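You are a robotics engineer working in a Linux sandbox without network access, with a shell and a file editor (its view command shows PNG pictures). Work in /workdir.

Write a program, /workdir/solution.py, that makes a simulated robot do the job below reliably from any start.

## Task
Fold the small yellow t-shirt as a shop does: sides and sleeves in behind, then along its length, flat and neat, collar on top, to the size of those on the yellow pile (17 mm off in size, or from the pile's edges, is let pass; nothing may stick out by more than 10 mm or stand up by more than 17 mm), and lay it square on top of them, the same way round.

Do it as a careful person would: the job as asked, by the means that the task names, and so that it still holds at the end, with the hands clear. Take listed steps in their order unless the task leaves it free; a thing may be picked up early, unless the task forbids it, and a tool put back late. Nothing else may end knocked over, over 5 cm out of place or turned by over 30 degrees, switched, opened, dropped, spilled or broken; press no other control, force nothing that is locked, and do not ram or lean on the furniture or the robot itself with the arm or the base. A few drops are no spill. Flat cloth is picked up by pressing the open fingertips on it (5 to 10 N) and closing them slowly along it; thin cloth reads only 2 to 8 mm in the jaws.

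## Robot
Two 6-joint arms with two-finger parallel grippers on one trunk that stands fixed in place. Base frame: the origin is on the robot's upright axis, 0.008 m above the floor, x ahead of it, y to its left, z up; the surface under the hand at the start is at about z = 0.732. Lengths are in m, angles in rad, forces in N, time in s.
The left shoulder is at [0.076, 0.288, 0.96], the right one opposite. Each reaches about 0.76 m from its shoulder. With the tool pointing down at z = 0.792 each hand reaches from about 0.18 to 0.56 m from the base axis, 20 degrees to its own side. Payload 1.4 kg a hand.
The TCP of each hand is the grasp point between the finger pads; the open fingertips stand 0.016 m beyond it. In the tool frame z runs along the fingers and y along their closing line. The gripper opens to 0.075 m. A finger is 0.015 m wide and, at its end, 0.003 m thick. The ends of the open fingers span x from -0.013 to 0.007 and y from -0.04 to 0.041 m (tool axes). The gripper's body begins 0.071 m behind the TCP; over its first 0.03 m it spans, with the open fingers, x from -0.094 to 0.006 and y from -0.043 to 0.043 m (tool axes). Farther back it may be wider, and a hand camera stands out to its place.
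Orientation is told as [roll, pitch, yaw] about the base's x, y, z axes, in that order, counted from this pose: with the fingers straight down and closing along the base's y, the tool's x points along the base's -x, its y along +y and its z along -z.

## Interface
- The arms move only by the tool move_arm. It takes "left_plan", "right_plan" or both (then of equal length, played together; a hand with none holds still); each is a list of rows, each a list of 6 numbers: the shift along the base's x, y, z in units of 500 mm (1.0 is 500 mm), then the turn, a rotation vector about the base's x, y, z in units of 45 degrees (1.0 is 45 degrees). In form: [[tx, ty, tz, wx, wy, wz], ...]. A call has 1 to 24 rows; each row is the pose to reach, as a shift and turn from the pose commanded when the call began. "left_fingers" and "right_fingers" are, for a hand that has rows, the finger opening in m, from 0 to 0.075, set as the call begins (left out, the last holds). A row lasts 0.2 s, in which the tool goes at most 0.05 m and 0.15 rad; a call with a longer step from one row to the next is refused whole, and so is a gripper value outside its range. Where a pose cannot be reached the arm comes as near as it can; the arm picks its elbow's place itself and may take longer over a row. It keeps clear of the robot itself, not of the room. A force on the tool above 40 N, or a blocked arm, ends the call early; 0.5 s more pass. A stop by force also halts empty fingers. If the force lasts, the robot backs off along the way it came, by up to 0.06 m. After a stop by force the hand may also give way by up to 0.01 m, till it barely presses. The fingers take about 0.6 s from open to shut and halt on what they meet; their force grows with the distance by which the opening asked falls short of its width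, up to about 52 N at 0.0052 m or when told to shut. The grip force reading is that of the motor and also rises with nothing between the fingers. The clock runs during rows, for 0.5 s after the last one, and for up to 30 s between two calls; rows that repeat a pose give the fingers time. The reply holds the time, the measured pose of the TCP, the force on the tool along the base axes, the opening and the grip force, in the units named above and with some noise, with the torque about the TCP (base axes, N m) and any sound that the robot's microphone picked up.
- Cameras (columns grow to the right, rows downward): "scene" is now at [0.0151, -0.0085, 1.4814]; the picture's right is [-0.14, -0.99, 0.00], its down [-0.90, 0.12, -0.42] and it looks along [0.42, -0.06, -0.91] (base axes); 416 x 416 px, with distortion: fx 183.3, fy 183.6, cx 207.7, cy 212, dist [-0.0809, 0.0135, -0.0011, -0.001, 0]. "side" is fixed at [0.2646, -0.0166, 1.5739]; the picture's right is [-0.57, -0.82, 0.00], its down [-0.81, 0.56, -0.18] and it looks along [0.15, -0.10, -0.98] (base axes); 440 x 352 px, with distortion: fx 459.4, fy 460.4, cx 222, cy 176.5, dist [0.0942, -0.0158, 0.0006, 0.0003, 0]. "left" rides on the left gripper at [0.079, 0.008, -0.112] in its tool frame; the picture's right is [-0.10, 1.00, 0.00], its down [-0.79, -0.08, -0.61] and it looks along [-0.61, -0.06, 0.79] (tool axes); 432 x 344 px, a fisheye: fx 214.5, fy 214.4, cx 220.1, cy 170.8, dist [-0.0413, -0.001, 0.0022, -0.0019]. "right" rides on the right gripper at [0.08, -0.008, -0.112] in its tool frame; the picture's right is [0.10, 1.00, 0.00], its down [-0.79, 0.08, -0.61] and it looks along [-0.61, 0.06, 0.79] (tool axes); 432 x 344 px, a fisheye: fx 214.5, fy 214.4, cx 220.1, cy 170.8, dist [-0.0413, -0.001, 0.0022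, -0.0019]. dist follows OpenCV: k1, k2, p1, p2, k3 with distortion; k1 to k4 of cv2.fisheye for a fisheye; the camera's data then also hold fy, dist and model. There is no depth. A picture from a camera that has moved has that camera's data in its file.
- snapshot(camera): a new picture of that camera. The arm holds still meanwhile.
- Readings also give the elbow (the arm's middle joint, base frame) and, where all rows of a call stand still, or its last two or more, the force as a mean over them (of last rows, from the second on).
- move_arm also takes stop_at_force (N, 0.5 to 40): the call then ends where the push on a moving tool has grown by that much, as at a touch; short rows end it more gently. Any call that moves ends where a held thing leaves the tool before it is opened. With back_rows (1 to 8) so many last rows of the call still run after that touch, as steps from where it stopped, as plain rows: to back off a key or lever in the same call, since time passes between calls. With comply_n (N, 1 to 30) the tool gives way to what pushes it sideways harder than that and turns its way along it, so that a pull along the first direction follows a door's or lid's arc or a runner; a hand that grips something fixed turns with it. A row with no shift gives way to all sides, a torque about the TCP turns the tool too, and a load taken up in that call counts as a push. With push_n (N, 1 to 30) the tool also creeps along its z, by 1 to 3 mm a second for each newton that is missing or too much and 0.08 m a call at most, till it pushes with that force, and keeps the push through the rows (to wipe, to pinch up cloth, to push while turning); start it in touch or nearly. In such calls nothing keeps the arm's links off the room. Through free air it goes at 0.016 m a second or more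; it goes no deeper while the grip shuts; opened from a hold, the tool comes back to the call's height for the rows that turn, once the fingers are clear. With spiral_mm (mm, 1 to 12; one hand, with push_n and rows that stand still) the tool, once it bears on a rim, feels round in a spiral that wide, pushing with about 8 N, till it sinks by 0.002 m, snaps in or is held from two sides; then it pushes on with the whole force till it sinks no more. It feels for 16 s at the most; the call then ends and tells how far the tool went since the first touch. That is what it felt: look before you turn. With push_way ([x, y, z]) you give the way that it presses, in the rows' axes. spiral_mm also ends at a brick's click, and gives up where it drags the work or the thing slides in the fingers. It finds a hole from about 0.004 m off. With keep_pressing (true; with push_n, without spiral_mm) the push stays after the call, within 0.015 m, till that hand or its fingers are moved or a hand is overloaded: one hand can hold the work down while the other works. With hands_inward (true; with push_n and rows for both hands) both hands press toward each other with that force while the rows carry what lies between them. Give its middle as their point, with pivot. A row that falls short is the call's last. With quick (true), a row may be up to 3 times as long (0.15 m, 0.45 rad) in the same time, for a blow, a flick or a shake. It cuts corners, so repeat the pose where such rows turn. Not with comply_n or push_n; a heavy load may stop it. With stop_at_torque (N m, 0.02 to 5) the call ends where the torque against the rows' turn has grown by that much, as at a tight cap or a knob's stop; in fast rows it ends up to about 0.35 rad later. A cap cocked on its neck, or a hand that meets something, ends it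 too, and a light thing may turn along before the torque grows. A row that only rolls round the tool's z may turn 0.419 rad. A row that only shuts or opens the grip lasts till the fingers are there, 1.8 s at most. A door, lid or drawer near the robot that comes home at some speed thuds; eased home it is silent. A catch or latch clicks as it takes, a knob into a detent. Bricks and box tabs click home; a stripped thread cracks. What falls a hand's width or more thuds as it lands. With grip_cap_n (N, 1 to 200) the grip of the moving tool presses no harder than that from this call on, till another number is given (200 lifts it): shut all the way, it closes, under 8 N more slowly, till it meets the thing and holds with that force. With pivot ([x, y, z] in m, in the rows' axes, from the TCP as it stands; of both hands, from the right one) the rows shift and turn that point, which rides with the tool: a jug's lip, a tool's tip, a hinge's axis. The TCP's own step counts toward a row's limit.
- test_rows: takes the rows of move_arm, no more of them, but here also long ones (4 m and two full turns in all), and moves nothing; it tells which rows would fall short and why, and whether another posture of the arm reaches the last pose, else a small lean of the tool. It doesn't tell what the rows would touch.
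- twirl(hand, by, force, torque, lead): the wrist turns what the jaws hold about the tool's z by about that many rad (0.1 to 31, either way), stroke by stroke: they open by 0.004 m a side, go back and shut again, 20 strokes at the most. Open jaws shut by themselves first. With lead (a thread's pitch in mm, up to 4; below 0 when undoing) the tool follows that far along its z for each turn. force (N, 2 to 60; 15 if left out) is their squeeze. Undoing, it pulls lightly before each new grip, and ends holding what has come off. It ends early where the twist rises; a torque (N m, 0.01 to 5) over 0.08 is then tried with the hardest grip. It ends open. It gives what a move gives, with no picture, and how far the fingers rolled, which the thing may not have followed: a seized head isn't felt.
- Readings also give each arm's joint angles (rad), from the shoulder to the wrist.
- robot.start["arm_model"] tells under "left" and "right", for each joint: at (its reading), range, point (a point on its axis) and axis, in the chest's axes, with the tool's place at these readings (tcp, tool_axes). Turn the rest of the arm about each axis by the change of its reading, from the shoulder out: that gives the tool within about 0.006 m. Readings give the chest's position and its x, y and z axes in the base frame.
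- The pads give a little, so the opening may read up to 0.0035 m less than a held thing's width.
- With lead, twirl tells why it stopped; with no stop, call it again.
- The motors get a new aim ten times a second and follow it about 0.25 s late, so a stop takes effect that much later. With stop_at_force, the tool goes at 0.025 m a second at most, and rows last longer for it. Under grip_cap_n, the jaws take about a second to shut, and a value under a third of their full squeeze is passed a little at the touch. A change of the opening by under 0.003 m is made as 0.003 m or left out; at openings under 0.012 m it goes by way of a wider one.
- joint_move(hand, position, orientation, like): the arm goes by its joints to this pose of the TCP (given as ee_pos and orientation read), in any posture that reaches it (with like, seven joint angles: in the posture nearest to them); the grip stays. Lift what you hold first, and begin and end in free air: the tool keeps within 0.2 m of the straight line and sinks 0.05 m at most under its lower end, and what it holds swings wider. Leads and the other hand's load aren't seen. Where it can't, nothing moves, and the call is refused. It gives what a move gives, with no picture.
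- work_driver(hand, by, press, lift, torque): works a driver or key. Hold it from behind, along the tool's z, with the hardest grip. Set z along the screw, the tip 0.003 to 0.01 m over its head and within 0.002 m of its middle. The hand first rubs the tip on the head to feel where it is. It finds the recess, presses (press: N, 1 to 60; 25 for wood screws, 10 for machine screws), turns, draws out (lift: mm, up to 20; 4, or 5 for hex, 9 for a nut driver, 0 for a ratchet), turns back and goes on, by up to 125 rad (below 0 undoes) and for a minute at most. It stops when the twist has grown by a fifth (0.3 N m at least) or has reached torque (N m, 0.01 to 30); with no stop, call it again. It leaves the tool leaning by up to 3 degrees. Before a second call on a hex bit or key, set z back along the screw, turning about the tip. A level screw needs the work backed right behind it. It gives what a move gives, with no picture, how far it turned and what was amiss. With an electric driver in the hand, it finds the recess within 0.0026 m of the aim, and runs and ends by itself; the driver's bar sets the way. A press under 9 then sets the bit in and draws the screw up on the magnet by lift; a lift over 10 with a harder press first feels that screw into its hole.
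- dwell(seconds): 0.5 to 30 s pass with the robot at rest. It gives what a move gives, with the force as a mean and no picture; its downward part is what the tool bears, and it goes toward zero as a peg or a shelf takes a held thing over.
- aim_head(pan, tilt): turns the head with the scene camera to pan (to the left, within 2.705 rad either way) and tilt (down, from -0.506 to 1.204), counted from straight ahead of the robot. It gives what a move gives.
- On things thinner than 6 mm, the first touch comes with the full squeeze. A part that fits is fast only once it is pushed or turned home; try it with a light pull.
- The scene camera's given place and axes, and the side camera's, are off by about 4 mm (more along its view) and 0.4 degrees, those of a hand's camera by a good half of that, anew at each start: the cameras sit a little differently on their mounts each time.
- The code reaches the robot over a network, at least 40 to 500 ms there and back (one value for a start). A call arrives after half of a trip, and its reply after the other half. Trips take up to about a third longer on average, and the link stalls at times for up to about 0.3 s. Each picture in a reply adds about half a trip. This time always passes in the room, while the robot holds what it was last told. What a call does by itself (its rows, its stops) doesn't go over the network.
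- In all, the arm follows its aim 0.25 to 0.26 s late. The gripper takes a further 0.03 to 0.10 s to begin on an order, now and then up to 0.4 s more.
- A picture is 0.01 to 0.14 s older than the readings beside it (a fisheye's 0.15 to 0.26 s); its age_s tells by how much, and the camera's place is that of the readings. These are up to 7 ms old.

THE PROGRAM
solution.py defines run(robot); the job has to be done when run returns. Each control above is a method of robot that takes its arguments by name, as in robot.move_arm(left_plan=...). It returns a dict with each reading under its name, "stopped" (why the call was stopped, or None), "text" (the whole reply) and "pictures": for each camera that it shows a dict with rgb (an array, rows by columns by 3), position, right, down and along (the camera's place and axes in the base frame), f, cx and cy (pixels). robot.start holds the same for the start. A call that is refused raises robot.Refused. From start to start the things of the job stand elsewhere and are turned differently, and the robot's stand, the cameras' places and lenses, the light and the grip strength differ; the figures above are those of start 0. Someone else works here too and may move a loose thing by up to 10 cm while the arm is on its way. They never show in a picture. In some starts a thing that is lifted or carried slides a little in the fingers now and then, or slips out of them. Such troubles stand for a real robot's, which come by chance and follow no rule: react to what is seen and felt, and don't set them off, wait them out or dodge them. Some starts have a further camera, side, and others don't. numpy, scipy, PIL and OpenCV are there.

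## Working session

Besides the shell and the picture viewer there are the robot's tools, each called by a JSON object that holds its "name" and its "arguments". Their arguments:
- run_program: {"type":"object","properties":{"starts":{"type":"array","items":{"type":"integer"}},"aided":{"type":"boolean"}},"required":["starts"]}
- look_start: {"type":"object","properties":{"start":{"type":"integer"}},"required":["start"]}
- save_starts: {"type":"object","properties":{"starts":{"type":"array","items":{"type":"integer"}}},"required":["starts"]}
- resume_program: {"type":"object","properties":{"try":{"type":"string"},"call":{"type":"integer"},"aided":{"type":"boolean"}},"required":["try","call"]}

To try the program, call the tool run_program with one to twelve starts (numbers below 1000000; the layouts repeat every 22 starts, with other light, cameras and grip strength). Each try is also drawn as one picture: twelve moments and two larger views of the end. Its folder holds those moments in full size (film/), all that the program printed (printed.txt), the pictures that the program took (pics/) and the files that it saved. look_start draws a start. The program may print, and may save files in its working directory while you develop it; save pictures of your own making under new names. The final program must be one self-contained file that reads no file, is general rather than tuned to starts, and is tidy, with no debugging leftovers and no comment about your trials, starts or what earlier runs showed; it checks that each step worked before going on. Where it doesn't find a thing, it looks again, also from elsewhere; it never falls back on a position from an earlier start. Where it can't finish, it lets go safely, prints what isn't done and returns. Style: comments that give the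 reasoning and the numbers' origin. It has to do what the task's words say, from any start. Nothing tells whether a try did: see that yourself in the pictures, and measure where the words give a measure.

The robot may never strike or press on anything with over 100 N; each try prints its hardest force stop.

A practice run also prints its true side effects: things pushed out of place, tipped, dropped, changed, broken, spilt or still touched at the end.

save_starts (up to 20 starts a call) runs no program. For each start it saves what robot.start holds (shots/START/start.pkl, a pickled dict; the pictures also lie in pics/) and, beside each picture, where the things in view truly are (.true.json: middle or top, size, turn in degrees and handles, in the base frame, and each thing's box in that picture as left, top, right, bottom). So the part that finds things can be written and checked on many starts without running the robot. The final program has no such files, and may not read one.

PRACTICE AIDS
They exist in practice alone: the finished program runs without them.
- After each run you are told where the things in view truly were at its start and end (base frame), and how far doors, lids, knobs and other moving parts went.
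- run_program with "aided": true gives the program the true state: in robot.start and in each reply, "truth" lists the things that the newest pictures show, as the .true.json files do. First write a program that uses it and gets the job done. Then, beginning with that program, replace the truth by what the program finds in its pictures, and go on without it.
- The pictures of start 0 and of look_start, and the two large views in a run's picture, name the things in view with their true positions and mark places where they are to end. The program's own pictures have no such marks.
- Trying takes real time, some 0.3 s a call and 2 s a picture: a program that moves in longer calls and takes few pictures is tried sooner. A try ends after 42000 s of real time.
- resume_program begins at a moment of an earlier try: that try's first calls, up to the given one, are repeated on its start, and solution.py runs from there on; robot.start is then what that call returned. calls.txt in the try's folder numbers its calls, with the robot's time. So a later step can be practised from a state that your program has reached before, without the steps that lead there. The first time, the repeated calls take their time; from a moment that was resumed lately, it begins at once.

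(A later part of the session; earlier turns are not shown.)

View /tmp/a.png

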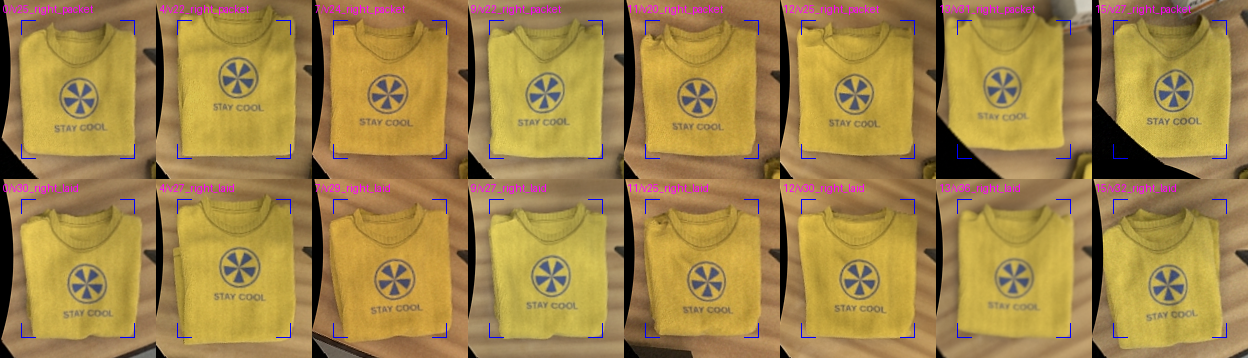

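```bash
cd /workdir && ls && wc -l src/*.py dev/*.py && cat src/a_geom.py src/c_rig.py
```

```text
dev
old
pics
runs
shots
solution.py
src
src_034
start0
state
   141 src/a_geom.py
   319 src/b_vision.py
   162 src/c_rig.py
   120 src/d_cal.py
   159 src/e_hand.py
   185 src/f_fold.py
   158 src/g_place.py
    53 dev/base.py
    17 dev/calan.py
    36 dev/calan2.py
    22 dev/calan3.py
    28 dev/caltest.py
    23 dev/cam.py
    52 dev/col.py
    34 dev/colfit.py
    11 dev/crop.py
    16 dev/dbg.py
    33 dev/e1.py
    34 dev/e2.py
    36 dev/e3.py
    22 dev/e4.py
    39 dev/e5.py
    36 dev/e6.py
    36 dev/e7.py
    10 dev/e8.py
    13 dev/edge.py
    15 dev/env.py
    16 dev/fan.py
    24 dev/feas.py
    27 dev/feas2.py
    78 dev/hooks.py
    32 dev/kin.py
    13 dev/kin0.py
    21 dev/land.py
    25 dev/lay.py
     6 dev/ld.py
     6 dev/low.py
    13 dev/mont.py
    81 dev/p1.py
    95 dev/p2.py
   112 dev/p3.py
    61 dev/p4.py
    28 dev/plate.py
    38 dev/s1.py
     7 dev/s2.py
    12 dev/s3.py
    35 dev/s4.py
    35 dev/s5.py
     7 dev/seq.py
     2 dev/sub.py
     8 dev/t1.py
     8 dev/t2.py
     5 dev/t3.py
    27 dev/tips.py
    26 dev/tmpl.py
    20 dev/top.py
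     3 dev/v.py
    16 dev/vw.py
     7 dev/wide.py
    19 dev/x0.py
    19 dev/x1.py
    26 dev/x2.py
    28 dev/x3.py
    15 dev/x4.py
  2811 total
import cv2
import numpy as np
from scipy.ndimage import map_coordinates
from scipy.optimize import minimize
from scipy.spatial.transform import Rotation


class Trouble(Exception):
    """A step failed in a way that the program cannot put right."""


# ---------------------------------------------------------------------------
# Geometry and the arms' kinematics
# ---------------------------------------------------------------------------

HANDS = ("left", "right")
SIDE = {"left": 1.0, "right": -1.0}
OTHER = {"left": "right", "right": "left"}
UP = np.array([0.0, 0.0, 1.0])
DOWN = np.diag([-1.0, 1.0, -1.0])       # the tool's axes at orientation [0, 0, 0]
TIP = np.array([0.001, 0.0, 0.016])     # between the fingers' pointed ends, in tool axes

# Lengths and ranges are those of arm_model, written for the six moving joints:
# swing, shoulder, elbow, wrist pitch, wrist yaw, roll.
UPPER_ARM, FOREARM, WRIST = 0.264, np.array([0.245, 0.0, 0.06]), 0.074
HAND = np.array([0.1663, 0.0, -0.044])
FLANGE = np.array([[0.0, 0.0, 1.0], [0.0, 1.0, 0.0], [-1.0, 0.0, 0.0]])
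JOINT_LOW = np.array([-2.5, -1.536, 0.035, -1.536, -1.536, -2.059])
JOINT_HIGH = np.array([2.5, 2.059, 3.054, 1.536, 1.536, 2.059])


def rot_x(a):
    c, s = np.cos(a), np.sin(a)
    return np.array([[1, 0, 0], [0, c, -s], [0, s, c]])


def rot_y(a):
    c, s = np.cos(a), np.sin(a)
    return np.array([[c, 0, s], [0, 1, 0], [-s, 0, c]])


def rot_z(a):
    c, s = np.cos(a), np.sin(a)
    return np.array([[c, -s, 0], [s, c, 0], [0, 0, 1]])


def rot(vector):
    return cv2.Rodrigues(np.asarray(vector, float))[0]


def rot_vector(matrix):
    return Rotation.from_matrix(matrix).as_rotvec()


def unit(v):
    return v / np.linalg.norm(v, axis=-1, keepdims=True).clip(1e-12)


def wrap(angle):
    return (angle + np.pi) % (2 * np.pi) - np.pi


def box_distance(points, half):
    """Distance from a box of these half sizes round the origin; below 0 inside it."""
    beyond = abs(points) - half
    return np.linalg.norm(beyond.clip(0), axis=-1) + beyond.max(-1).clip(max=0)


def best_fit(misfit, x, outlier=np.inf, rounds=5):
    """Gauss-Newton least squares in which misfits beyond outlier count for little."""
    x = np.array(x, float)
    for _ in range(rounds):
        r = misfit(x)
        slope = np.stack([(misfit(x + step) - r) / 1e-6 for step in 1e-6 * np.eye(len(x))], 1)
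        weight = 1 / np.sqrt(1 + (r / outlier) ** 2)
        x = x - np.linalg.lstsq(slope * weight[:, None], r * weight, rcond=1e-6)[0]
    return x, misfit(x)


def shoulder(hand):
    return np.array([0.06, 0.3 * SIDE[hand], 0.96])


def bearing(hand, point):
    x, y, _ = point - shoulder(hand)
    return np.arctan2(y, x)


def distance(hand, point):
    return np.linalg.norm((point - shoulder(hand))[:2])


def by_nearness(point):
    return HANDS if point[1] > 0 else HANDS[::-1]


def forward(hand, q):
    """The arm's joints (shoulder, elbow, wrist pitch, wrist centre), TCP and tool axes."""
    swing = rot_z(q[0])
    upper = swing @ rot_y(q[1])
    fore = upper @ rot_y(q[2] - np.pi / 2)
    wrist = fore @ rot_y(q[3])
    flange = wrist @ rot_z(q[4]) @ rot_x(q[5])
    joints = shoulder(hand) + np.cumsum(
        [0.02 * swing[:, 0], UPPER_ARM * upper[:, 2], fore @ FOREARM, WRIST * wrist[:, 0]], axis=0)
    return joints, joints[3] + flange @ HAND, flange @ FLANGE


def inverse(hand, tcp, axes):
    """Joint angles for a TCP pose, and the margins (rad) to the arm's limits; below 0: out of reach."""
    flange = axes @ FLANGE.T
    centre = tcp - flange @ HAND - shoulder(hand)
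    swing = np.arctan2(centre[1], centre[0])
    m = rot_z(-swing) @ flange
    pitch = np.arctan2(-m[2, 0], m[0, 0])
    out = np.hypot(centre[0], centre[1]) - 0.02 - WRIST * np.cos(pitch)
    up = centre[2] + WRIST * np.sin(pitch)
    fore, span = np.hypot(FOREARM[0], FOREARM[2]), np.hypot(out, up)
    bend = np.arccos(np.clip((span**2 - UPPER_ARM**2 - fore**2) / (2 * UPPER_ARM * fore), -1, 1))
    lift = np.arctan2(out, up) - np.arctan2(fore * np.sin(bend), UPPER_ARM + fore * np.cos(bend))
    elbow = bend + np.arctan2(FOREARM[2], FOREARM[0])
    q = np.array([swing, lift, elbow, pitch - lift - elbow + np.pi / 2,
                  np.arcsin(np.clip(m[1, 0], -1, 1)), np.arctan2(-m[1, 2], m[1, 1])])
    # A centimetre short of the stretched arm counts like 0.1 rad short of a stop.
    return q, np.concatenate([q - JOINT_LOW, JOINT_HIGH - q, [10 * (UPPER_ARM + fore - span)]])


class Frame:
    """A thing's place on the table: u runs toward its collar, v to the left of that, w up."""

    def __init__(self, x, y, z, yaw):
        self.origin, self.yaw, self.axes = np.array([x, y, z], float), yaw, rot_z(yaw)

    def at(self, u, v, w=0.0):
        return self.origin + np.stack(np.broadcast_arrays(u, v, w), -1) @ self.axes.T

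    def local(self, points):
        return (points - self.origin) @ self.axes

    def moved(self, u, v, turn=0.0, w=0.0):
        return Frame(*self.at(u, v, w), self.yaw + turn)


# ---------------------------------------------------------------------------
# Moving the arms
# ---------------------------------------------------------------------------

OPEN = 0.075
# Swung out to the sides, the arms hide neither the shirt nor the pile from the head.
PARK = {"left": np.array([1.15, 0.15, 1.65, 1.3, 0.0, 0.0]), "right": np.array([-1.45, 0.15, 1.65, 1.3, 0.0, 0.0])}
# The robot refuses poses that bring a hand near the beam that carries its arms. Fitted to test_rows'
# answers, to 5 mm: the beam's middle and half sizes, and the hand as balls (tool x, y, z, radius)
# for the camera, the motor, the two finger roots and the two fingertips.
BEAM_MIDDLE, BEAM_HALF = np.array([0.0, 0.0, 0.824]), np.array([0.147, 0.424, 0.033])
HAND_BALLS = np.array([[0.085, 0.0, -0.12, 0.03], [-0.08, 0.0, -0.072, 0.06],
                       [-0.005, 0.028, -0.061, 0.033], [-0.005, -0.028, -0.061, 0.033],
                       [-0.004, 0.016, -0.006, 0.031], [-0.004, -0.016, -0.006, 0.031]])


def aim(yaw, pitch=0.0, lean=0.0):
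    """Tool axes with the camera behind and the jaws closing across the heading yaw.

    pitch swings the fingers from straight down toward that heading, lean toward its left.
    """
    return rot_z(yaw) @ rot_x(lean) @ rot_y(-pitch) @ DOWN


class Rig:
    """The robot, moved by true fingertip poses (position, tool axes)."""

    def __init__(self, robot):
        self.robot, self.reply, self.cal = robot, robot.start, Calibration()
        self.asked, self.pile = {}, None
        self.resync()

    def reading(self, hand):
        turn = Rotation.from_euler("xyz", self.reply[hand + "_orientation"]).as_matrix()
        return np.array(self.reply[hand + "_ee_pos"], float), turn @ DOWN

    def gap(self, hand):
        return self.reply[hand + "_finger_gap"]

    def resync(self, hands=HANDS):
        """Rows count from the commanded pose, which stops and pushing change; at rest in free air it is the reading."""
        self.asked.update({hand: self.reading(hand) for hand in hands})

    def tip(self, hand, commanded=False):
        tcp, axes = self.cal.true_pose(hand, *(self.asked[hand] if commanded else self.reading(hand)))
        return tcp + axes @ TIP, axes

    def look(self, camera="scene"):
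        view = View(self.robot.snapshot(camera=camera)["pictures"][camera])
        view.pose = self.cal.camera_pose(camera, view, self.reading(camera) if camera in HANDS else None)
        return view

    def face(self, point):
        """Turn the head to a point; the head is 0.74 m above the table."""
        tilt = np.arctan2(0.74, np.hypot(point[0], point[1]))
        self.reply = self.robot.aim_head(pan=float(np.arctan2(point[1], point[0])), tilt=float(min(tilt, 1.2)))

    def rows(self, hand, poses):
        tcp, axes = self.asked[hand]
        return [np.append((p - tcp) / 0.5, rot_vector(a @ axes.T) / (np.pi / 4)).tolist() for p, a in poses]

    def rehearse(self, path):
        """Have the robot check a list of {hand: pose}; it also knows about its trunk and the other arm."""
        call = {}
        for hand in path[0]:
            poses = [self.cal.command(hand, *path[k][hand]) for k in np.linspace(0, len(path) - 1, 18).astype(int)]
            way = np.linspace(inverse(hand, *self.asked[hand])[0], inverse(hand, *poses[0])[0], 8)[1:-1]
            call[hand + "_plan"] = self.rows(hand, [forward(hand, q)[1:] for q in way] + poses)
        answer = self.robot.test_rows(**call)["text"]
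        if "short by" in answer:
            NOTE("rehearsal", answer[:200])
            raise Trouble(answer)

    def play(self, paths, fingers=None, **options):
        """Run lists of commanded TCP poses, 24 rows to a call. Returns why it stopped, or None."""
        count = max(map(len, paths.values()))
        for first in range(0, count, 24):
            call = dict(options)
            for hand, path in paths.items():
                call[hand + "_plan"] = self.rows(hand, (path + path[-1:] * (count - len(path)))[first:first + 24])
                if fingers is not None and first == 0:
                    call[hand + "_fingers"] = float(fingers)
            self.reply = self.robot.move_arm(**call)
            self.asked.update({hand: path[:first + 24][-1] for hand, path in paths.items()})
            # A row that falls short also ends the call, but is told under a name of its own.
            short = [f"{key}: {value}" for key, value in self.reply.items()
                     if key != "text" and isinstance(value, str) and "short by" in value]
            if self.reply["stopped"] or short:
                self.resync(paths)
                return self.reply["stopped"] or short[0]
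        return None

    def follow(self, path, step=0.02, spin=0.14, fingers=None, rest=0, **options):
        """Lead the fingertips through a list of {hand: pose}, at most step metres and spin radians to a row."""
        corners = {hand: [self.asked[hand]] + [self.cal.command(hand, *poses[hand]) for poses in path]
                   for hand in path[0]}
        rows = {hand: [] for hand in corners}
        for k in range(len(path)):
            legs = {hand: (c[k + 1][0] - c[k][0], rot_vector(c[k + 1][1] @ c[k][1].T)) for hand, c in corners.items()}
            count = 1 + int(max(max(np.linalg.norm(shift) / step, np.linalg.norm(turn) / spin)
                                for shift, turn in legs.values()))
            for hand, (shift, turn) in legs.items():
                tcp, axes = corners[hand][k]
                rows[hand] += [(tcp + s * shift, rot(s * turn) @ axes) for s in np.arange(1, count + 1) / count]
        return self.play({hand: r + r[-1:] * rest for hand, r in rows.items()}, fingers, **options)

    def go(self, goals, **options):
        return self.follow([goals], **options)

    def stay(self, hands, rows=1, fingers=None, **options):
        return self.play({hand: [self.asked[hand]] * rows for hand in hands}, fingers, **options)

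    def room(self, hand, tip, axes, clear=0.015):
        """How far a pose is from the joints' limits, the beam, the table and the pile; all above 0 if it will do."""
        tcp, asked = self.cal.command(hand, tip, axes)
        beam = box_distance(tcp + HAND_BALLS[:, :3] @ asked.T - BEAM_MIDDLE, BEAM_HALF) - HAND_BALLS[:, 3]
        # Of the hand's bulk only the camera comes low.
        camera = tip + axes @ (HAND_BALLS[0, :3] - TIP)
        low = camera[2] - self.cal.table
        if self.pile:
            low = min(low, box_distance(self.pile.local(camera) + 0.05 * UP, [0.12, 0.1, 0.05]))
        return np.concatenate([inverse(hand, tcp, asked)[1] - 0.1, 10 * (beam - 0.005),
                               [10 * (low - HAND_BALLS[0, 3] - clear)]])

    def ease(self, hand, tip, angles, give, clear=0.015):
        """The pose nearest to aim(*angles) that the arm can take; each angle may be off by its give."""
        def axes(x):
            return aim(*(angles + x * give))

        def room(x):
            return self.room(hand, tip, axes(x), clear)

        x = np.zeros(3)
        if room(x).min() < 0 and distance(hand, tip) < 0.78:
            x = minimize(lambda x: x @ x, x, method="SLSQP", bounds=[(-1, 1)] * 3,
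                         constraints={"type": "ineq", "fun": room}, options={"maxiter": 25}).x
        if room(x).min() < -0.005:
            raise Trouble(f"the {hand} hand can't reach {tip.round(2)}")
        return tip, axes(x)

    def swing(self, goals, fingers=None):
        """Go through free air to these joint angles, evenly in all joints, so that no limit is met on the way."""
        starts = {hand: inverse(hand, *self.asked[hand])[0] for hand in goals}
        for count in range(1, 80):
            paths = {hand: [forward(hand, q)[1:] for q in np.linspace(starts[hand], goal, count + 1)]
                     for hand, goal in goals.items()}
            if all(np.linalg.norm(b[0] - a[0]) < 0.045 and np.linalg.norm(rot_vector(b[1] @ a[1].T)) < 0.14
                   for path in paths.values() for a, b in zip(path, path[1:])):
                break
        stopped = self.play({hand: path[1:] + path[-1:] for hand, path in paths.items()}, fingers)
        if stopped:
            raise Trouble("an arm was stopped on its way: " + stopped)

    def travel(self, goals, fingers=None):
        self.swing({hand: inverse(hand, *self.cal.command(hand, *pose))[0] for hand, pose in goals.items()}, fingers)

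    def park(self, hands=HANDS):
        away = [hand for hand in hands if np.linalg.norm(self.asked[hand][0] - forward(hand, PARK[hand])[1]) > 0.02]
        if away:
            self.swing({hand: PARK[hand] for hand in away})
```

```bash
cd /workdir && cat src/b_vision.py
```

```text
# ---------------------------------------------------------------------------
# Pictures
# ---------------------------------------------------------------------------

# The flat shirt's pattern (u from the hem, v from the middle; measured in a picture
# from above): hem corner, armpit, the cuff's two ends, shoulder seam, collar.
HALF_PATTERN = [(-0.002, 0.167), (0.259, 0.168), (0.247, 0.204), (0.338, 0.262), (0.352, 0.246),
                (0.393, 0.176), (0.406, 0.149), (0.437, 0.071), (0.451, 0.054), (0.438, 0.031)]
NECK = 0.4345           # u of the neck opening's middle
CLOTH_EDGE = 0.003      # height of the flat shirt's visible edge over the table
# The same for a shirt of the pile, from its middle: fold, side, shoulder, collar.
HALF_FOLDED = [(-0.105, 0.055), (-0.098, 0.081), (-0.06, 0.087), (0.08, 0.0885), (0.088, 0.083),
               (0.094, 0.0625), (0.107, 0.048), (0.098, 0.028)]


def mirrored(half, neck):
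    return np.array(half + [(neck, 0.0)] + [(u, -v) for u, v in half[::-1]])


PATTERN, FOLDED = mirrored(HALF_PATTERN, NECK), mirrored(HALF_FOLDED, 0.0955)
STRIP = mirrored([(0.0, 0.09), (0.43, 0.09)] + HALF_PATTERN[-3:], NECK)     # with both sides folded in


def outline_points(polygon, step=0.008):
    """Points along a clockwise polygon, and its outward normals there."""
    points, normals = [], []
    for a, b in zip(polygon, np.roll(polygon, -1, 0)):
        count = max(1, int(np.linalg.norm(b - a) / step))
        along = unit(b - a)
        points += [a + (b - a) * (k + 0.5) / count for k in range(count)]
        normals += [(-along[1], along[0])] * count
    return np.array(points), np.array(normals)


class View:
    """A picture, its camera's pose (columns of axes: right, down, along) and its colour classes."""

    def __init__(self, picture):
        self.lens = picture
        self.rgb = np.asarray(picture["rgb"], np.float32)
        self.told = (np.array(picture["position"], float),
                     np.array([picture[k] for k in ("right", "down", "along")], float).T)
        self.pose = self.told
        # Logarithms make the measures blind to brightness; the offset calms dark, grainy pixels.
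        red, green, blue = np.moveaxis(np.log(cv2.GaussianBlur(self.rgb, (0, 0), 0.6) + 12), -1, 0)
        self.warmth = red - blue                # cloth and wood; not the grey robot or room
        tint = 2 * green - red - blue           # cloth about 0.63, wood about 0.15
        # The black arms can take on a warm cast, but have under half the table's brightness.
        self.warmth[red < np.median(red[self.warmth > 0.35]) - 0.5] = 0.0
        warm = tint[self.warmth > 0.35]
        cloth, wood = warm[warm > 0.4], warm[warm <= 0.4]
        level = (np.median(cloth) + np.median(wood)) / 2 if min(len(cloth), len(wood)) > 300 else 0.4
        self.yellow = tint - level              # above 0 on yellow cloth

    def project(self, points, pose=None):
        """Pixel (column, row) of each point; far outside the picture where the lens can't see it."""
        position, axes = pose or self.pose
        x, y, z = np.moveaxis((points - position) @ axes, -1, 0)
        k = self.lens["dist"]
        radius = np.hypot(x, y).clip(1e-9)
        angle = np.arctan2(radius, z)
        if self.lens["model"] == "fisheye":
            t = angle**2
            scale = angle * (1 + t * (k[0] + t * (k[1] + t * (k[2] + t * k[3])))) / radius
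            col, row, seen = x * scale, y * scale, angle < 1.35
        else:
            a, b = x / z.clip(0.02), y / z.clip(0.02)
            t = a * a + b * b
            scale = 1 + t * (k[0] + t * (k[1] + t * k[4]))
            col = a * scale + 2 * k[2] * a * b + k[3] * (t + 2 * a * a)
            row = b * scale + k[2] * (t + 2 * b * b) + 2 * k[3] * a * b
            seen = angle < 1.08
        pixels = np.stack([self.lens["f"] * col + self.lens["cx"], self.lens["fy"] * row + self.lens["cy"]], -1)
        return np.where(seen[..., None], pixels, -1e3)

    @staticmethod
    def sample(image, pixels, outside=np.nan):
        return map_coordinates(image, [pixels[..., 1], pixels[..., 0]], order=1, cval=outside)

    def classes(self, points):
        """+1 where a point shows yellow cloth, -1 where it shows the table, 0 where it is hidden."""
        pixels = self.project(points)
        yellow, warm = self.sample(self.yellow, pixels, -1.0), self.sample(self.warmth, pixels, 0.0)
        return np.where(yellow > 0, 1.0, np.where(warm > 0.35, -1.0, 0.0))

    def edges(self, points, normals, reach):
        """Look across a predicted outline, reach pixels each way, for where cloth gives way to table.

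        Returns the points that have such an edge, the edge's pixels and its normals in the picture.
        """
        pixels = self.project(points)
        along = self.project(points + 0.001 * np.cross(UP, normals)) - pixels
        across = unit(along[:, ::-1] * [-1, 1])
        across *= np.sign(np.sum((self.project(points + 0.001 * normals) - pixels) * across, 1))[:, None]
        steps = np.arange(-reach, reach + 0.1, 0.5)
        line = self.sample(self.yellow, pixels[:, None] + steps[:, None] * across[:, None])
        cost = np.where((line[:, :-1] > 0) & (line[:, 1:] <= 0), abs(steps[:-1]), np.inf)
        found = pixels + (steps[cost.argmin(1)] + 0.25)[:, None] * across
        good = np.isfinite(cost.min(1)) & (self.sample(self.warmth, found + 3 * across, 0.0) > 0.35)
        good &= (self.sample(self.yellow, found + 3 * across) < 0) & (self.sample(self.yellow, found - 3 * across) > 0)
        points, found, across = points[good], found[good], across[good]
        # Blur mixes colours linearly, so the share of cloth colour summed across the edge
        # places it to a fraction of a pixel however sharp the camera is.
        steps = np.linspace(-2.5, 2.5, 11)
        line = self.sample(self.rgb @ np.float32([-1, 2, -1]), found[:, None] + steps[:, None] * across[:, None], 0.0)
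        share = ((line - line[:, -1:]) / (line[:, :1] - line[:, -1:]).clip(1.0)).clip(-0.2, 1.2)
        return points, found + (0.5 * share.sum(1) - 2.75)[:, None] * across, across

    def trace(self, frame, a, b, height, reach=0.035):
        """The cloth's edge (u, v) within reach of the line from a to b, with the table to that line's left."""
        share = np.linspace(0, 1, 2 + int(np.linalg.norm(np.subtract(b, a)) / 0.005))[:, None]
        points = frame.at(*(a + share * np.subtract(b, a)).T, height)
        normal = unit(np.cross(UP, points[-1] - points[0]))
        pixels = np.median(np.linalg.norm(self.project(points + reach * normal) - self.project(points), axis=1))
        points, found, across = self.edges(points, np.tile(normal, (len(points), 1)), np.clip(round(pixels), 3, 60))
        for _ in range(2):
            pixels = self.project(points)
            per_metre = np.sum((self.project(points + 0.001 * normal) - pixels) * across, 1) / 0.001
            points = points + (np.sum((found - pixels) * across, 1) / per_metre)[:, None] * normal
        return frame.local(points)[:, :2]


def on_table(frame, polygon, height):
    """A polygon's outline points and normals, laid out in a frame."""
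    points, normals = outline_points(polygon)
    return frame.at(*points.T, height), frame.at(*normals.T) - frame.origin


def fit_outline(view, polygon, frame, height, reaches=(8, 4, 3), height_known=True):
    """Shift and turn a frame until the polygon lies on the cloth's edges. Also the share that does."""
    total = len(outline_points(polygon)[0])
    for reach in reaches:
        points, found, across = view.edges(*on_table(frame, polygon, height), reach)
        if len(points) < 0.2 * total:
            return frame, 0.0
        local = frame.local(points)

        def misfit(x):
            return np.sum((view.project(frame.moved(*x).at(*local.T)) - found) * across, 1)

        x, rest = best_fit(misfit, np.zeros(3 if height_known else 4), outlier=reach / 4)
        frame = frame.moved(*x)
    return frame, np.sum(abs(rest) < reach / 3) / total


def search(view, polygon, guess, height, span=0.15, turn=0.6, cell=0.006):
    """Try a polygon at every place within span of a guess, and every turn within turn; returns the best frame."""
    middle = np.array([(polygon[:, 0].min() + polygon[:, 0].max()) / 2, 0.0])
    half = 5 + int(np.linalg.norm(polygon - middle, axis=1).max() / cell)
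    grid = cell * np.arange(-half - int(span / cell), half + int(span / cell) + 1)
    around = Frame(*guess.at(*middle), 0.0)
    seen = view.classes(around.at(grid[:, None], grid, height)).astype(np.float32)
    best = (-np.inf,)
    for yaw in guess.yaw + 0.06 * np.arange(-int(turn / 0.06), int(turn / 0.06) + 1):
        corners = (polygon - middle) @ rot_z(yaw)[:2, :2].T / cell + half
        inside = cv2.fillPoly(np.zeros((2 * half + 1,) * 2, np.float32), [np.int32(corners[:, ::-1].round())], 1.0)
        # Cloth inside the polygon and table in a rim round it both count for it.
        score = cv2.matchTemplate(seen, 2 * inside - cv2.dilate(inside, np.ones((9, 9))), cv2.TM_CCORR)
        i, j = np.unravel_index(score.argmax(), score.shape)
        best = max(best, (score[i, j], grid[i + half], grid[j + half], wrap(yaw)))
    return around.moved(*best[1:]).moved(-middle[0], 0.0)


def fit_line(along, across):
    """Slope and offset of a straight edge, little swayed by a bulge or a rounded corner."""
    return best_fit(lambda x: np.polyval(x, along) - across, [0.0, np.median(across)], outlier=0.003)[0]


class Piece:
    """The shirt with its sides folded in, as traced in one picture.

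    frame lies on its middle line. sides (by hand), near and far hold the (u, v) of its edges in that frame.
    """

    def __init__(self, view, frame, near, far, height):
        for _ in range(2):
            ends = [(near + 0.015, 0.09), (far - 0.035, 0.09)]
            self.sides = {"left": view.trace(frame, *ends, height),
                          "right": view.trace(frame, *np.multiply(ends, [1, -1])[::-1], height)}
            if min(map(len, self.sides.values())) < 8:
                raise Trouble("the shirt's folded sides can't be made out")
            left, right = (fit_line(*self.sides[hand].T) for hand in HANDS)
            slope, offset = (left + right) / 2
            self.frame, frame = frame, frame.moved(0.0, offset, np.arctan(slope))
        self.view, self.widths = view, np.polyval(left - right, [ends[0][0], ends[1][0]])
        self.near = view.trace(self.frame, (near, -0.07), (near, 0.07), height)
        self.far = view.trace(self.frame, (far - 0.012, 0.08), (far - 0.012, -0.08), height)


def disturbed(before, after, table):
    """Whether cloth has come or gone between two pictures, over more than a blurred edge's width."""
    grid = Frame(0, 0, table, 0).at(np.arange(0.15, 0.85, 0.003)[:, None], np.arange(-0.8, 0.6, 0.003), 0.01)
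    same = before.classes(grid) * after.classes(grid)
    changed = np.uint8(same < 0) & cv2.erode(np.uint8(same != 0), np.ones((9, 9)))    # not at an arm's outline
    return cv2.morphologyEx(changed, cv2.MORPH_OPEN, np.ones((4, 4))).sum() > 120


# ---------------------------------------------------------------------------
# Calibration
# ---------------------------------------------------------------------------

class Calibration:
    """Turns readings into true poses.

    The hands lie up to 2 cm and 6 degrees from where they are read, too much for pinching an edge.
    The flat shirt is a target of known shape that all cameras see, so one fit over a dozen pictures
    ties the head camera, both arms and the table together.
    """

    # Expected size of each error (m, rad). The camera mounts' are from the robot's description.
    HEAD_SPREAD = [0.004, 0.004, 0.006] + [0.007] * 3
    ARM_SPREAD = ([0.0025] * 3 + [0.005] * 3                    # the hand camera's mount
                  + [0.02, 0.005, 0.005, 0.01, 0.02]            # the arm's mount: shift and tilt
                  + [0.01, 0.03, 0.02, 0.07, 0.04, 0.05]        # the joints' zeros
                  + [0.02])                                     # the wrist's sag under the hand

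    def __init__(self):
        self.table = 0.738      # "about 0.732", give or take a centimetre: only a first guess
        self.errors = {"scene": np.zeros(6), "left": np.zeros(18), "right": np.zeros(18)}
        self.fingertips = []

    def true_pose(self, hand, tcp, axes, errors=None):
        """Where the TCP and tool axes are when they read so."""
        e = self.errors[hand] if errors is None else errors
        q = inverse(hand, tcp, axes)[0]
        _, model_tcp, model_axes = forward(hand, q)
        sag = e[17] * np.sin(q[4]) * np.cos(q[1] + q[2] + q[3])
        _, true_tcp, true_axes = forward(hand, q + e[11:17] + [0, 0, 0, 0, sag, 0])
        tilt = rot([e[9], e[10], 0.0])
        true_tcp = shoulder(hand) + e[6:9] + tilt @ (true_tcp - shoulder(hand))
        return tcp + true_tcp - model_tcp, tilt @ true_axes @ model_axes.T @ axes

    def command(self, hand, tip, axes):
        """The TCP pose to command so that the fingertips truly come to this pose."""
        goal = tip - axes @ TIP
        tcp, ask = goal, axes
        for _ in range(3):
            true_tcp, true_axes = self.true_pose(hand, tcp, ask)
            tcp, ask = tcp + goal - true_tcp, ask @ true_axes.T @ axes
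        return tcp, rot(rot_vector(ask))

    def camera_pose(self, camera, view, reading, errors=None):
        e = self.errors[camera] if errors is None else errors
        position, axes = view.told
        if camera in HANDS:
            true_tcp, true_axes = self.true_pose(camera, *reading, e)
            turn = true_axes @ reading[1].T
            position, axes = true_tcp + turn @ (position - reading[0]), turn @ axes
        return position + axes @ e[:3], axes @ rot(e[3:6])

    def note_fingertips(self, hand, view, reading):
        """Find the open fingers' dark ends in their camera's picture: they tell how it sits on the hand."""
        # The points of the two ends that stand highest in the picture, in tool axes.
        ends = reading[0] + np.array([[0.008, -0.0385, 0.0127], [0.008, 0.0385, 0.0127]]) @ reading[1].T
        found = []
        for col, row in view.project(ends, view.told).astype(int) - 16:
            patch = cv2.resize(view.rgb[row:row + 33, col:col + 33, 0], None, fx=4, fy=4, interpolation=cv2.INTER_CUBIC)
            dark = patch < (np.median(patch) + np.percentile(patch, 3)) / 2
            _, labels, stats, _ = cv2.connectedComponentsWithStats(np.uint8(dark))
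            rows, cols = np.nonzero(labels == 1 + stats[1:, cv2.CC_STAT_AREA].argmax())
            if rows.min() == 0 or dark.mean() > 0.35:       # something else that is dark lies behind it
                return
            found.append([col + cols[rows < rows.min() + 6].mean() / 4 - 0.375, row + rows.min() / 4 - 0.5])
        self.fingertips.append((hand, view, ends, np.array(found)))

    @staticmethod
    def match(view, shirt):
        """Move one camera freely until the pattern lies on the shirt; returns the edges found, or None."""
        points, normals = on_table(shirt, PATTERN, CLOTH_EDGE)
        position, axes = view.pose
        rim = np.stack([points - 0.012 * normals, points + 0.012 * normals])
        best = (-np.inf,)
        for a in np.arange(-0.2, 0.21, 0.025):
            for b in np.arange(-0.2, 0.21, 0.025):
                view.pose = position, axes @ rot([a, b, 0.0])
                inner, outer = view.classes(rim)
                best = max(best, (inner.sum() - outer.sum() - 50 * np.hypot(a, b), a, b))

        def pose(x):
            return position + x[:3], axes @ rot(x[3:])

        x = np.array([0, 0, 0, best[1], best[2], 0.0])
        for reach in (16, 12, 8, 5, 3):
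            view.pose = pose(x)
            seen, found, across = view.edges(points, normals, reach)
            if len(seen) < 50:
                return None

            def misfit(x):
                return np.append(np.sum((view.project(seen, pose(x)) - found) * across, 1), x[:3] / 0.02)

            x, rest = best_fit(misfit, x, outlier=reach / 4)
        close = abs(rest[:-3]) < 1.5
        return (shirt.local(seen[close]), found[close], across[close]) if close.mean() > 0.75 else None

    def solve(self, shots, shirt):
        """Fit all errors and the shirt's place to shots of (camera, view, reading, edges)."""
        parts = {"scene": slice(4, 10), "left": slice(10, 28), "right": slice(28, 46)}
        spread = np.array(self.HEAD_SPREAD + 2 * self.ARM_SPREAD)

        def misfit(x):
            frame, rows = Frame(*x[:4]), []
            for camera, view, reading, (local, found, across) in shots:
                pose = self.camera_pose(camera, view, reading, x[parts[camera]])
                # The head is stiff; a hand's pictures also carry the play in its joints.
                weight = 2.0 if camera == "scene" else 0.4
                rows.append(weight * np.sum((view.project(frame.at(*local.T), pose) - found) * across, 1))
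            for hand, view, ends, found in self.fingertips:
                e, (position, axes) = x[parts[hand]], view.told
                rows.append((view.project(ends, (position + axes @ e[:3], axes @ rot(e[3:6]))) - found).ravel())
            return np.concatenate(rows + [x[4:] / spread])

        start = np.concatenate([shirt.origin, [shirt.yaw]] + [self.errors[c] for c in parts])
        x, rest = best_fit(misfit, start, rounds=3)
        self.errors = {camera: x[part] for camera, part in parts.items()}
        self.table = x[2]
        return Frame(*x[:4]), np.sqrt(np.mean(rest**2))
```

```bash
cd /workdir && cat src/d_cal.py
```

```text
# ---------------------------------------------------------------------------
# Finding the shirt and the pile
# ---------------------------------------------------------------------------

# Where the head looks for things, in this order: ahead, then to both sides.
GLANCES = [(0.45, 0.0), (0.4, -0.3), (0.4, 0.3), (0.2, -0.5), (0.2, 0.5)]
# Swing from the shirt's bearing, reach, height, pitch, lean and roll: spread over the poses of the work.
CALIBRATION_POSES = [(0.2, 0.40, 0.20, 0.15, 0.0, 0.0), (0.4, 0.52, 0.11, 0.45, 0.1, 0.6),
                     (0.3, 0.33, 0.11, 0.1, -0.3, 1.1), (0.0, 0.42, 0.10, 0.1, 0.2, 0.2),
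                     (0.0, 0.58, 0.12, 0.55, 0.1, -0.4), (-0.45, 0.47, 0.11, 0.1, 0.1, -1.1),
                     (-0.3, 0.30, 0.11, 0.45, 0.2, -1.0), (0.1, 0.26, 0.15, 0.4, -0.1, 0.0)]
# How far yaw, pitch and lean may be off: at a pinch the two fingertips must stay level.
LEVEL, LOOSE, FREE = np.array([0.4, 0.6, 0.01]), np.array([0.6, 0.6, 0.5]), np.array([0.5, 0.8, 1.3])


def first_plan(planner, options):
    """The plan for the first option that the arms can carry out."""
    trouble = Trouble("there is no room to work in")
    for option in options:
        try:
            return planner(option)
        except Trouble as why:
            trouble = why
    raise trouble


def find_flat_shirt(rig):
    for glance in GLANCES:
        rig.face(glance)
        view = rig.look()
        guess = search(view, PATTERN, Frame(0.2, 0.0, rig.cal.table, 0.0), CLOTH_EDGE, 0.7, np.pi, 0.008)
        shirt, share = fit_outline(view, PATTERN, guess, CLOTH_EDGE)
        if share > 0.5:
            return shirt, view
    raise Trouble("no flat yellow shirt was found")


def calibrate(rig):
    """Find the flat shirt and use it to calibrate the cameras and arms. Returns its frame."""
    def shoot(camera):
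        view = rig.look(camera)
        reading = rig.reading(camera) if camera in HANDS else None
        edges = cal.match(view, shirt)
        if edges is not None:
            shots.append((camera, view, reading, edges))
            if reading:
                cal.note_fingertips(camera, view, reading)
        return view

    for _ in range(3):
        cal = rig.cal = Calibration()
        shirt = find_flat_shirt(rig)[0]
        middle, shots = shirt.at(0.23, 0.0), []
        for aside in (-0.45, 0.25, -0.1):
            rig.face(middle + [0.0, aside, 0.0])
            before = shoot("scene")
        for hand in HANDS:
            side = SIDE[hand]
            for k, (swing, reach, height, pitch, lean, roll) in enumerate(CALIBRATION_POSES):
                arm = Frame(*shoulder(hand)[:2], cal.table, bearing(hand, middle) + side * swing)
                axes = aim(arm.yaw, pitch, side * lean) @ rot_z(side * roll)
                # A pose too close to the beam is taken farther out, or not at all.
                tips = [tip for tip in arm.at(reach + np.array([0.0, 0.04, 0.08]), 0.0, height)
                        if rig.room(hand, tip, axes).min() > -0.05]
                if tips:
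                    rig.travel({hand: (tips[0], axes)})
                    shoot(hand)
                if k == 0:      # the first pose is high; the low ones need the arm's worst error known
                    shirt = cal.solve(shots, shirt)[0]
            rig.park([hand])
        shirt, misfit = cal.solve(shots, shirt)
        cameras = [shot[0] for shot in shots]
        if misfit < 1.0 and min(map(cameras.count, HANDS)) >= 4 and not disturbed(before, rig.look(), cal.table):
            return shirt
    raise Trouble("the cameras and arms could not be calibrated")


def look_from_above(rig, thing):
    """A hand camera's picture from straight over a folded shirt, which shows its outline and not its sides."""
    def plan(option):
        hand, heading = option
        # So placed, the camera has the shirt's width just between the fingers and the picture's rim.
        spot = Frame(*thing.origin, wrap(2 * thing.yaw) / 2)
        return {hand: rig.ease(hand, spot.at(0.04, 0.02 * heading, 0.215),
                               (spot.yaw + heading * np.pi / 2, -0.03, -0.4 * heading), FREE)}

    hands = by_nearness(thing.origin)
    goal = first_plan(plan, [(hand, heading * SIDE[hand]) for hand in hands for heading in (1, -1)])
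    rig.travel(goal, fingers=OPEN)
    view = rig.look(*goal)
    view.warmth[:] = 1.0        # nothing hides the cloth from here: all that isn't yellow lies beyond its edge
    rig.park()
    return view


def fit_pile(view, guess):
    """The top shirt's frame and the share of its outline seen. Its size in the picture tells its height."""
    fits = [fit_outline(view, FOLDED, search(view, FOLDED, guess.moved(0, 0, turn), 0.0, 0.12, 0.8, 0.004), 0.0,
                        (16, 8, 4), height_known=False) for turn in np.arange(4) * np.pi / 2]
    return max(fits, key=lambda fit: fit[1])


def find_pile(rig):
    """Find the pile with the head, near where it was if that is known, and measure it from above."""
    tries = [(rig.pile.origin, 0.12)] if rig.pile else []
    for spot, span in tries + [(glance, 0.4) for glance in GLANCES[1:]]:
        rig.face(spot)
        # From the head the pile's top and sides are one patch, which is centred at about half its height.
        guess = search(rig.look(), FOLDED, Frame(*spot[:2], rig.cal.table, 0.0), 0.02, span, np.pi / 2, 0.008)
        guess = guess.moved(0, 0, w=0.04)
        try:
            pile, share = fit_pile(look_from_above(rig, guess), guess)
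        except Trouble:
            continue
        if share > 0.78 and 0.015 < pile.origin[2] - rig.cal.table < 0.1:
            rig.pile = pile
            return
    raise Trouble("the yellow pile was not found")
```

```bash
cd /workdir && cat src/e_hand.py
```

```text
# ---------------------------------------------------------------------------
# Handling cloth
# ---------------------------------------------------------------------------

TRIES = 4
PRESS = {"push_n": 5, "push_way": [0, 0, -1]}       # with the joints' friction that makes 7 to 10 N
SHOVE = {"push_n": 4, "push_way": [0, 0, -1]}
SHOVE_LAG = 0.008
SHOVE_SPREAD = 0.009
EXACT = np.array([0.02, 0.75, 0.02])


def holding(rig, hands, least=0.0008):
    """Two layers of this cloth read 1.5 mm in the jaws, empty jaws 0."""
    return all(rig.gap(hand) > least for hand in hands)


def rise(rig, goals):
    """Lift the hands after a press. That has lowered their command, to about 8 mm under what they bore on."""
    def note_height(under):
        for hand in goals:
            tcp, axes = rig.asked[hand]
            rig.asked[hand] = np.append(tcp[:2], rig.reading(hand)[0][2] - under), axes

    note_height(0.008)
    rig.go(goals, step=0.015)
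    note_height(0.0)


def approach(rig, view, over, opening):
    """Bring the hands over the cloth; False if things no longer lie as in the picture that was planned on."""
    rig.travel(over, fingers=opening)
    if disturbed(view, rig.look(), rig.cal.table):
        print("Something has been moved; looking again.")
        rig.park()
        return False
    return True


def pinch(rig, view, over, down, lifted, opening, least=0.0013):
    """Press the open fingertips on the cloth, close them and lift it a little.

    Returns the heights at which the hands bore on it; None, with the arms parked, if they got no hold.
    """
    if not approach(rig, view, over, opening):
        return None
    rig.go(down)
    rig.stay(down, 5, **PRESS)
    rig.stay(down, 3, fingers=0.0, **PRESS)
    heights = np.array([rig.tip(hand)[0][2] - rig.cal.table for hand in down])
    NOTE("gap", *[rig.gap(h) * 1e3 for h in down], heights * 1e3)
    if holding(rig, down, least):
        rise(rig, lifted)
        if holding(rig, down, least):
            return heights
    print("A pinch missed; looking again.")
    rig.stay(down, fingers=opening)
    rise(rig, over)
    rig.park()
    return None


def lift_off(rig, hands):
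    """Take the hands straight up from wherever a press has ended, and park them."""
    rise(rig, {hand: raised(rig, hand, 0.07) for hand in hands})
    rig.park()


def raised(rig, hand, by):
    tip, axes = rig.tip(hand)
    yaw, lean, dip = Rotation.from_matrix(axes @ DOWN).as_euler("ZXY")
    return rig.ease(hand, tip + by * UP, (yaw, -dip, lean), FREE)


def pile_distance(rig, frame, outline):
    return box_distance(rig.pile.local(frame.at(*outline_points(outline, 0.02)[0].T))[:, :2], [0.105, 0.09]).min()


def overhang_gauge(view, table):
    """A function that tells how far points lie beyond what this picture shows of the table and the cloth on it."""
    grid = Frame(0, -1.0, table, 0).at(0.005 * np.arange(220)[:, None], 0.005 * np.arange(360))
    seen = view.classes(grid)
    cloth = cv2.morphologyEx(np.uint8(seen == 1), cv2.MORPH_CLOSE, np.ones((15, 15)))      # with its print
    beyond = 0.005 * cv2.distanceTransform(np.uint8(seen == 0) & (1 - cv2.dilate(cloth, np.ones((5, 5)))), cv2.DIST_L2, 3)
    return lambda points: View.sample(beyond, points[:, 1::-1] / 0.005 + [200, 0], 1.0).max()


def plan_shove(rig, start, goal, spots):
    """Steps (frame, poses) that slide cloth to a goal under fingertips at spots {hand: (u, v, heading, pitch)}."""
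    def poses(frame, height, give, spread=0.0):
        return {hand: rig.ease(hand, frame.at(u, v + SIDE[hand] * spread * pitch, height),
                               (frame.yaw + heading, pitch, 0.0), give)
                for hand, (u, v, heading, pitch) in spots.items()}

    shift, turn = (goal.origin - start.origin) * [1, 1, 0], goal.yaw - start.yaw
    shift = shift + SHOVE_LAG * unit(shift)
    frames = [Frame(*(start.origin + s * shift), start.yaw + s * turn) for s in np.linspace(0, 1, 6 + int(abs(turn) / 0.12))]
    # The last step is tried first, since it is the likeliest to be out of reach.
    steps = [(frame, poses(frame, 0.015, EXACT, SHOVE_SPREAD * (frame is not frames[0]))) for frame in frames[::-1]]
    steps = [(start, poses(start, 0.08, LOOSE))] + steps[::-1]
    rig.rehearse([step[1] for step in steps])
    return steps


def shove(rig, view, steps):
    """Cloth grips the fingertips and itself better than the table, so under a light press it slides as one piece.

    Returns the frame that the hands have got it to.
    """
    frames, (over, down, *path) = zip(*steps)
    if not approach(rig, view, over, OPEN):
        return frames[0]
    stopped = rig.go(down) or rig.stay(down, 7, **SHOVE) or rig.follow(path, step=0.015, rest=1, **SHOVE)
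    if stopped:
        print("Sliding the shirt ended early:", stopped)
    hand = next(iter(down))
    tip, axes = rig.tip(hand)
    reached = np.argmin([np.linalg.norm(poses[hand][0] - tip) + 0.1 * np.linalg.norm(poses[hand][1] - axes) for _, poses in steps])
    lift_off(rig, down)
    return frames[reached]


def bring_within_reach(rig, view, shirt, outline, reach, overhang):
    """Slide the shirt with both hands, no farther than needed, to where reach(frame) raises no Trouble.

    Returns its new frame, or None if the shirt can stay. overhang is how far it may leave the bare table.
    """
    def plan(place):
        if pile_distance(rig, place, outline) < 0.02:
            raise Trouble("the pile is in the way")
        for u, v in ((0.0, 0.0), (0.015, 0.01), (0.015, -0.01)):        # a shove may fall short by so much
            reach(place.moved(u, v))
        ways = [unit(shirt.local(place.at(0.22, 0.0))[:2] - [0.22, 0.0]), (-1.0, 0.0)]
        return first_plan(lambda spots: plan_shove(rig, shirt, place, spots),
                          [stance(middle, *way) for way in ways for middle in (0.22, 0.19, 0.25, 0.16)])

    def stance(middle, du, dv):
        # Cloth wrinkles where it is pushed or left to trail far, so the hands stand abreast, ahead of its middle.
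        # They lean in from the sides, so that they fit next to each other. No fingertip may be beyond the hem:
        # on the bare table it would jam.
        return {hand: (max(0.075, middle + 0.06 * du + 0.11 * side * dv), outline[0, 1] * (0.3 * dv + 0.7 * side * abs(du)),
                       -side * np.pi / 2, 0.65) for hand, side in SIDE.items()}

    def cost(place):
        points = place.at(*rim.T)
        return np.linalg.norm(points - shirt.at(*rim.T), axis=1).max() + 3 * max(0.0, beyond(points) - overhang)

    try:
        reach(shirt)
        return None
    except Trouble:
        rim, beyond = outline_points(outline, 0.03)[0], overhang_gauge(view, rig.cal.table)
    places = [shirt.moved(u, v, turn) for u in np.arange(-0.24, 0.11, 0.01) for v in np.arange(-0.24, 0.25, 0.02)
              for turn in (0.0, -shirt.yaw / 2, -shirt.yaw)]
    steps = first_plan(plan, sorted(places, key=cost))
    NOTE("shove", shirt.local(steps[-1][0].origin)[:2] * 1e3, np.degrees(steps[-1][0].yaw - shirt.yaw), steps[-1][0].origin[:2] * 1e3)
    return shove(rig, view, steps)
```

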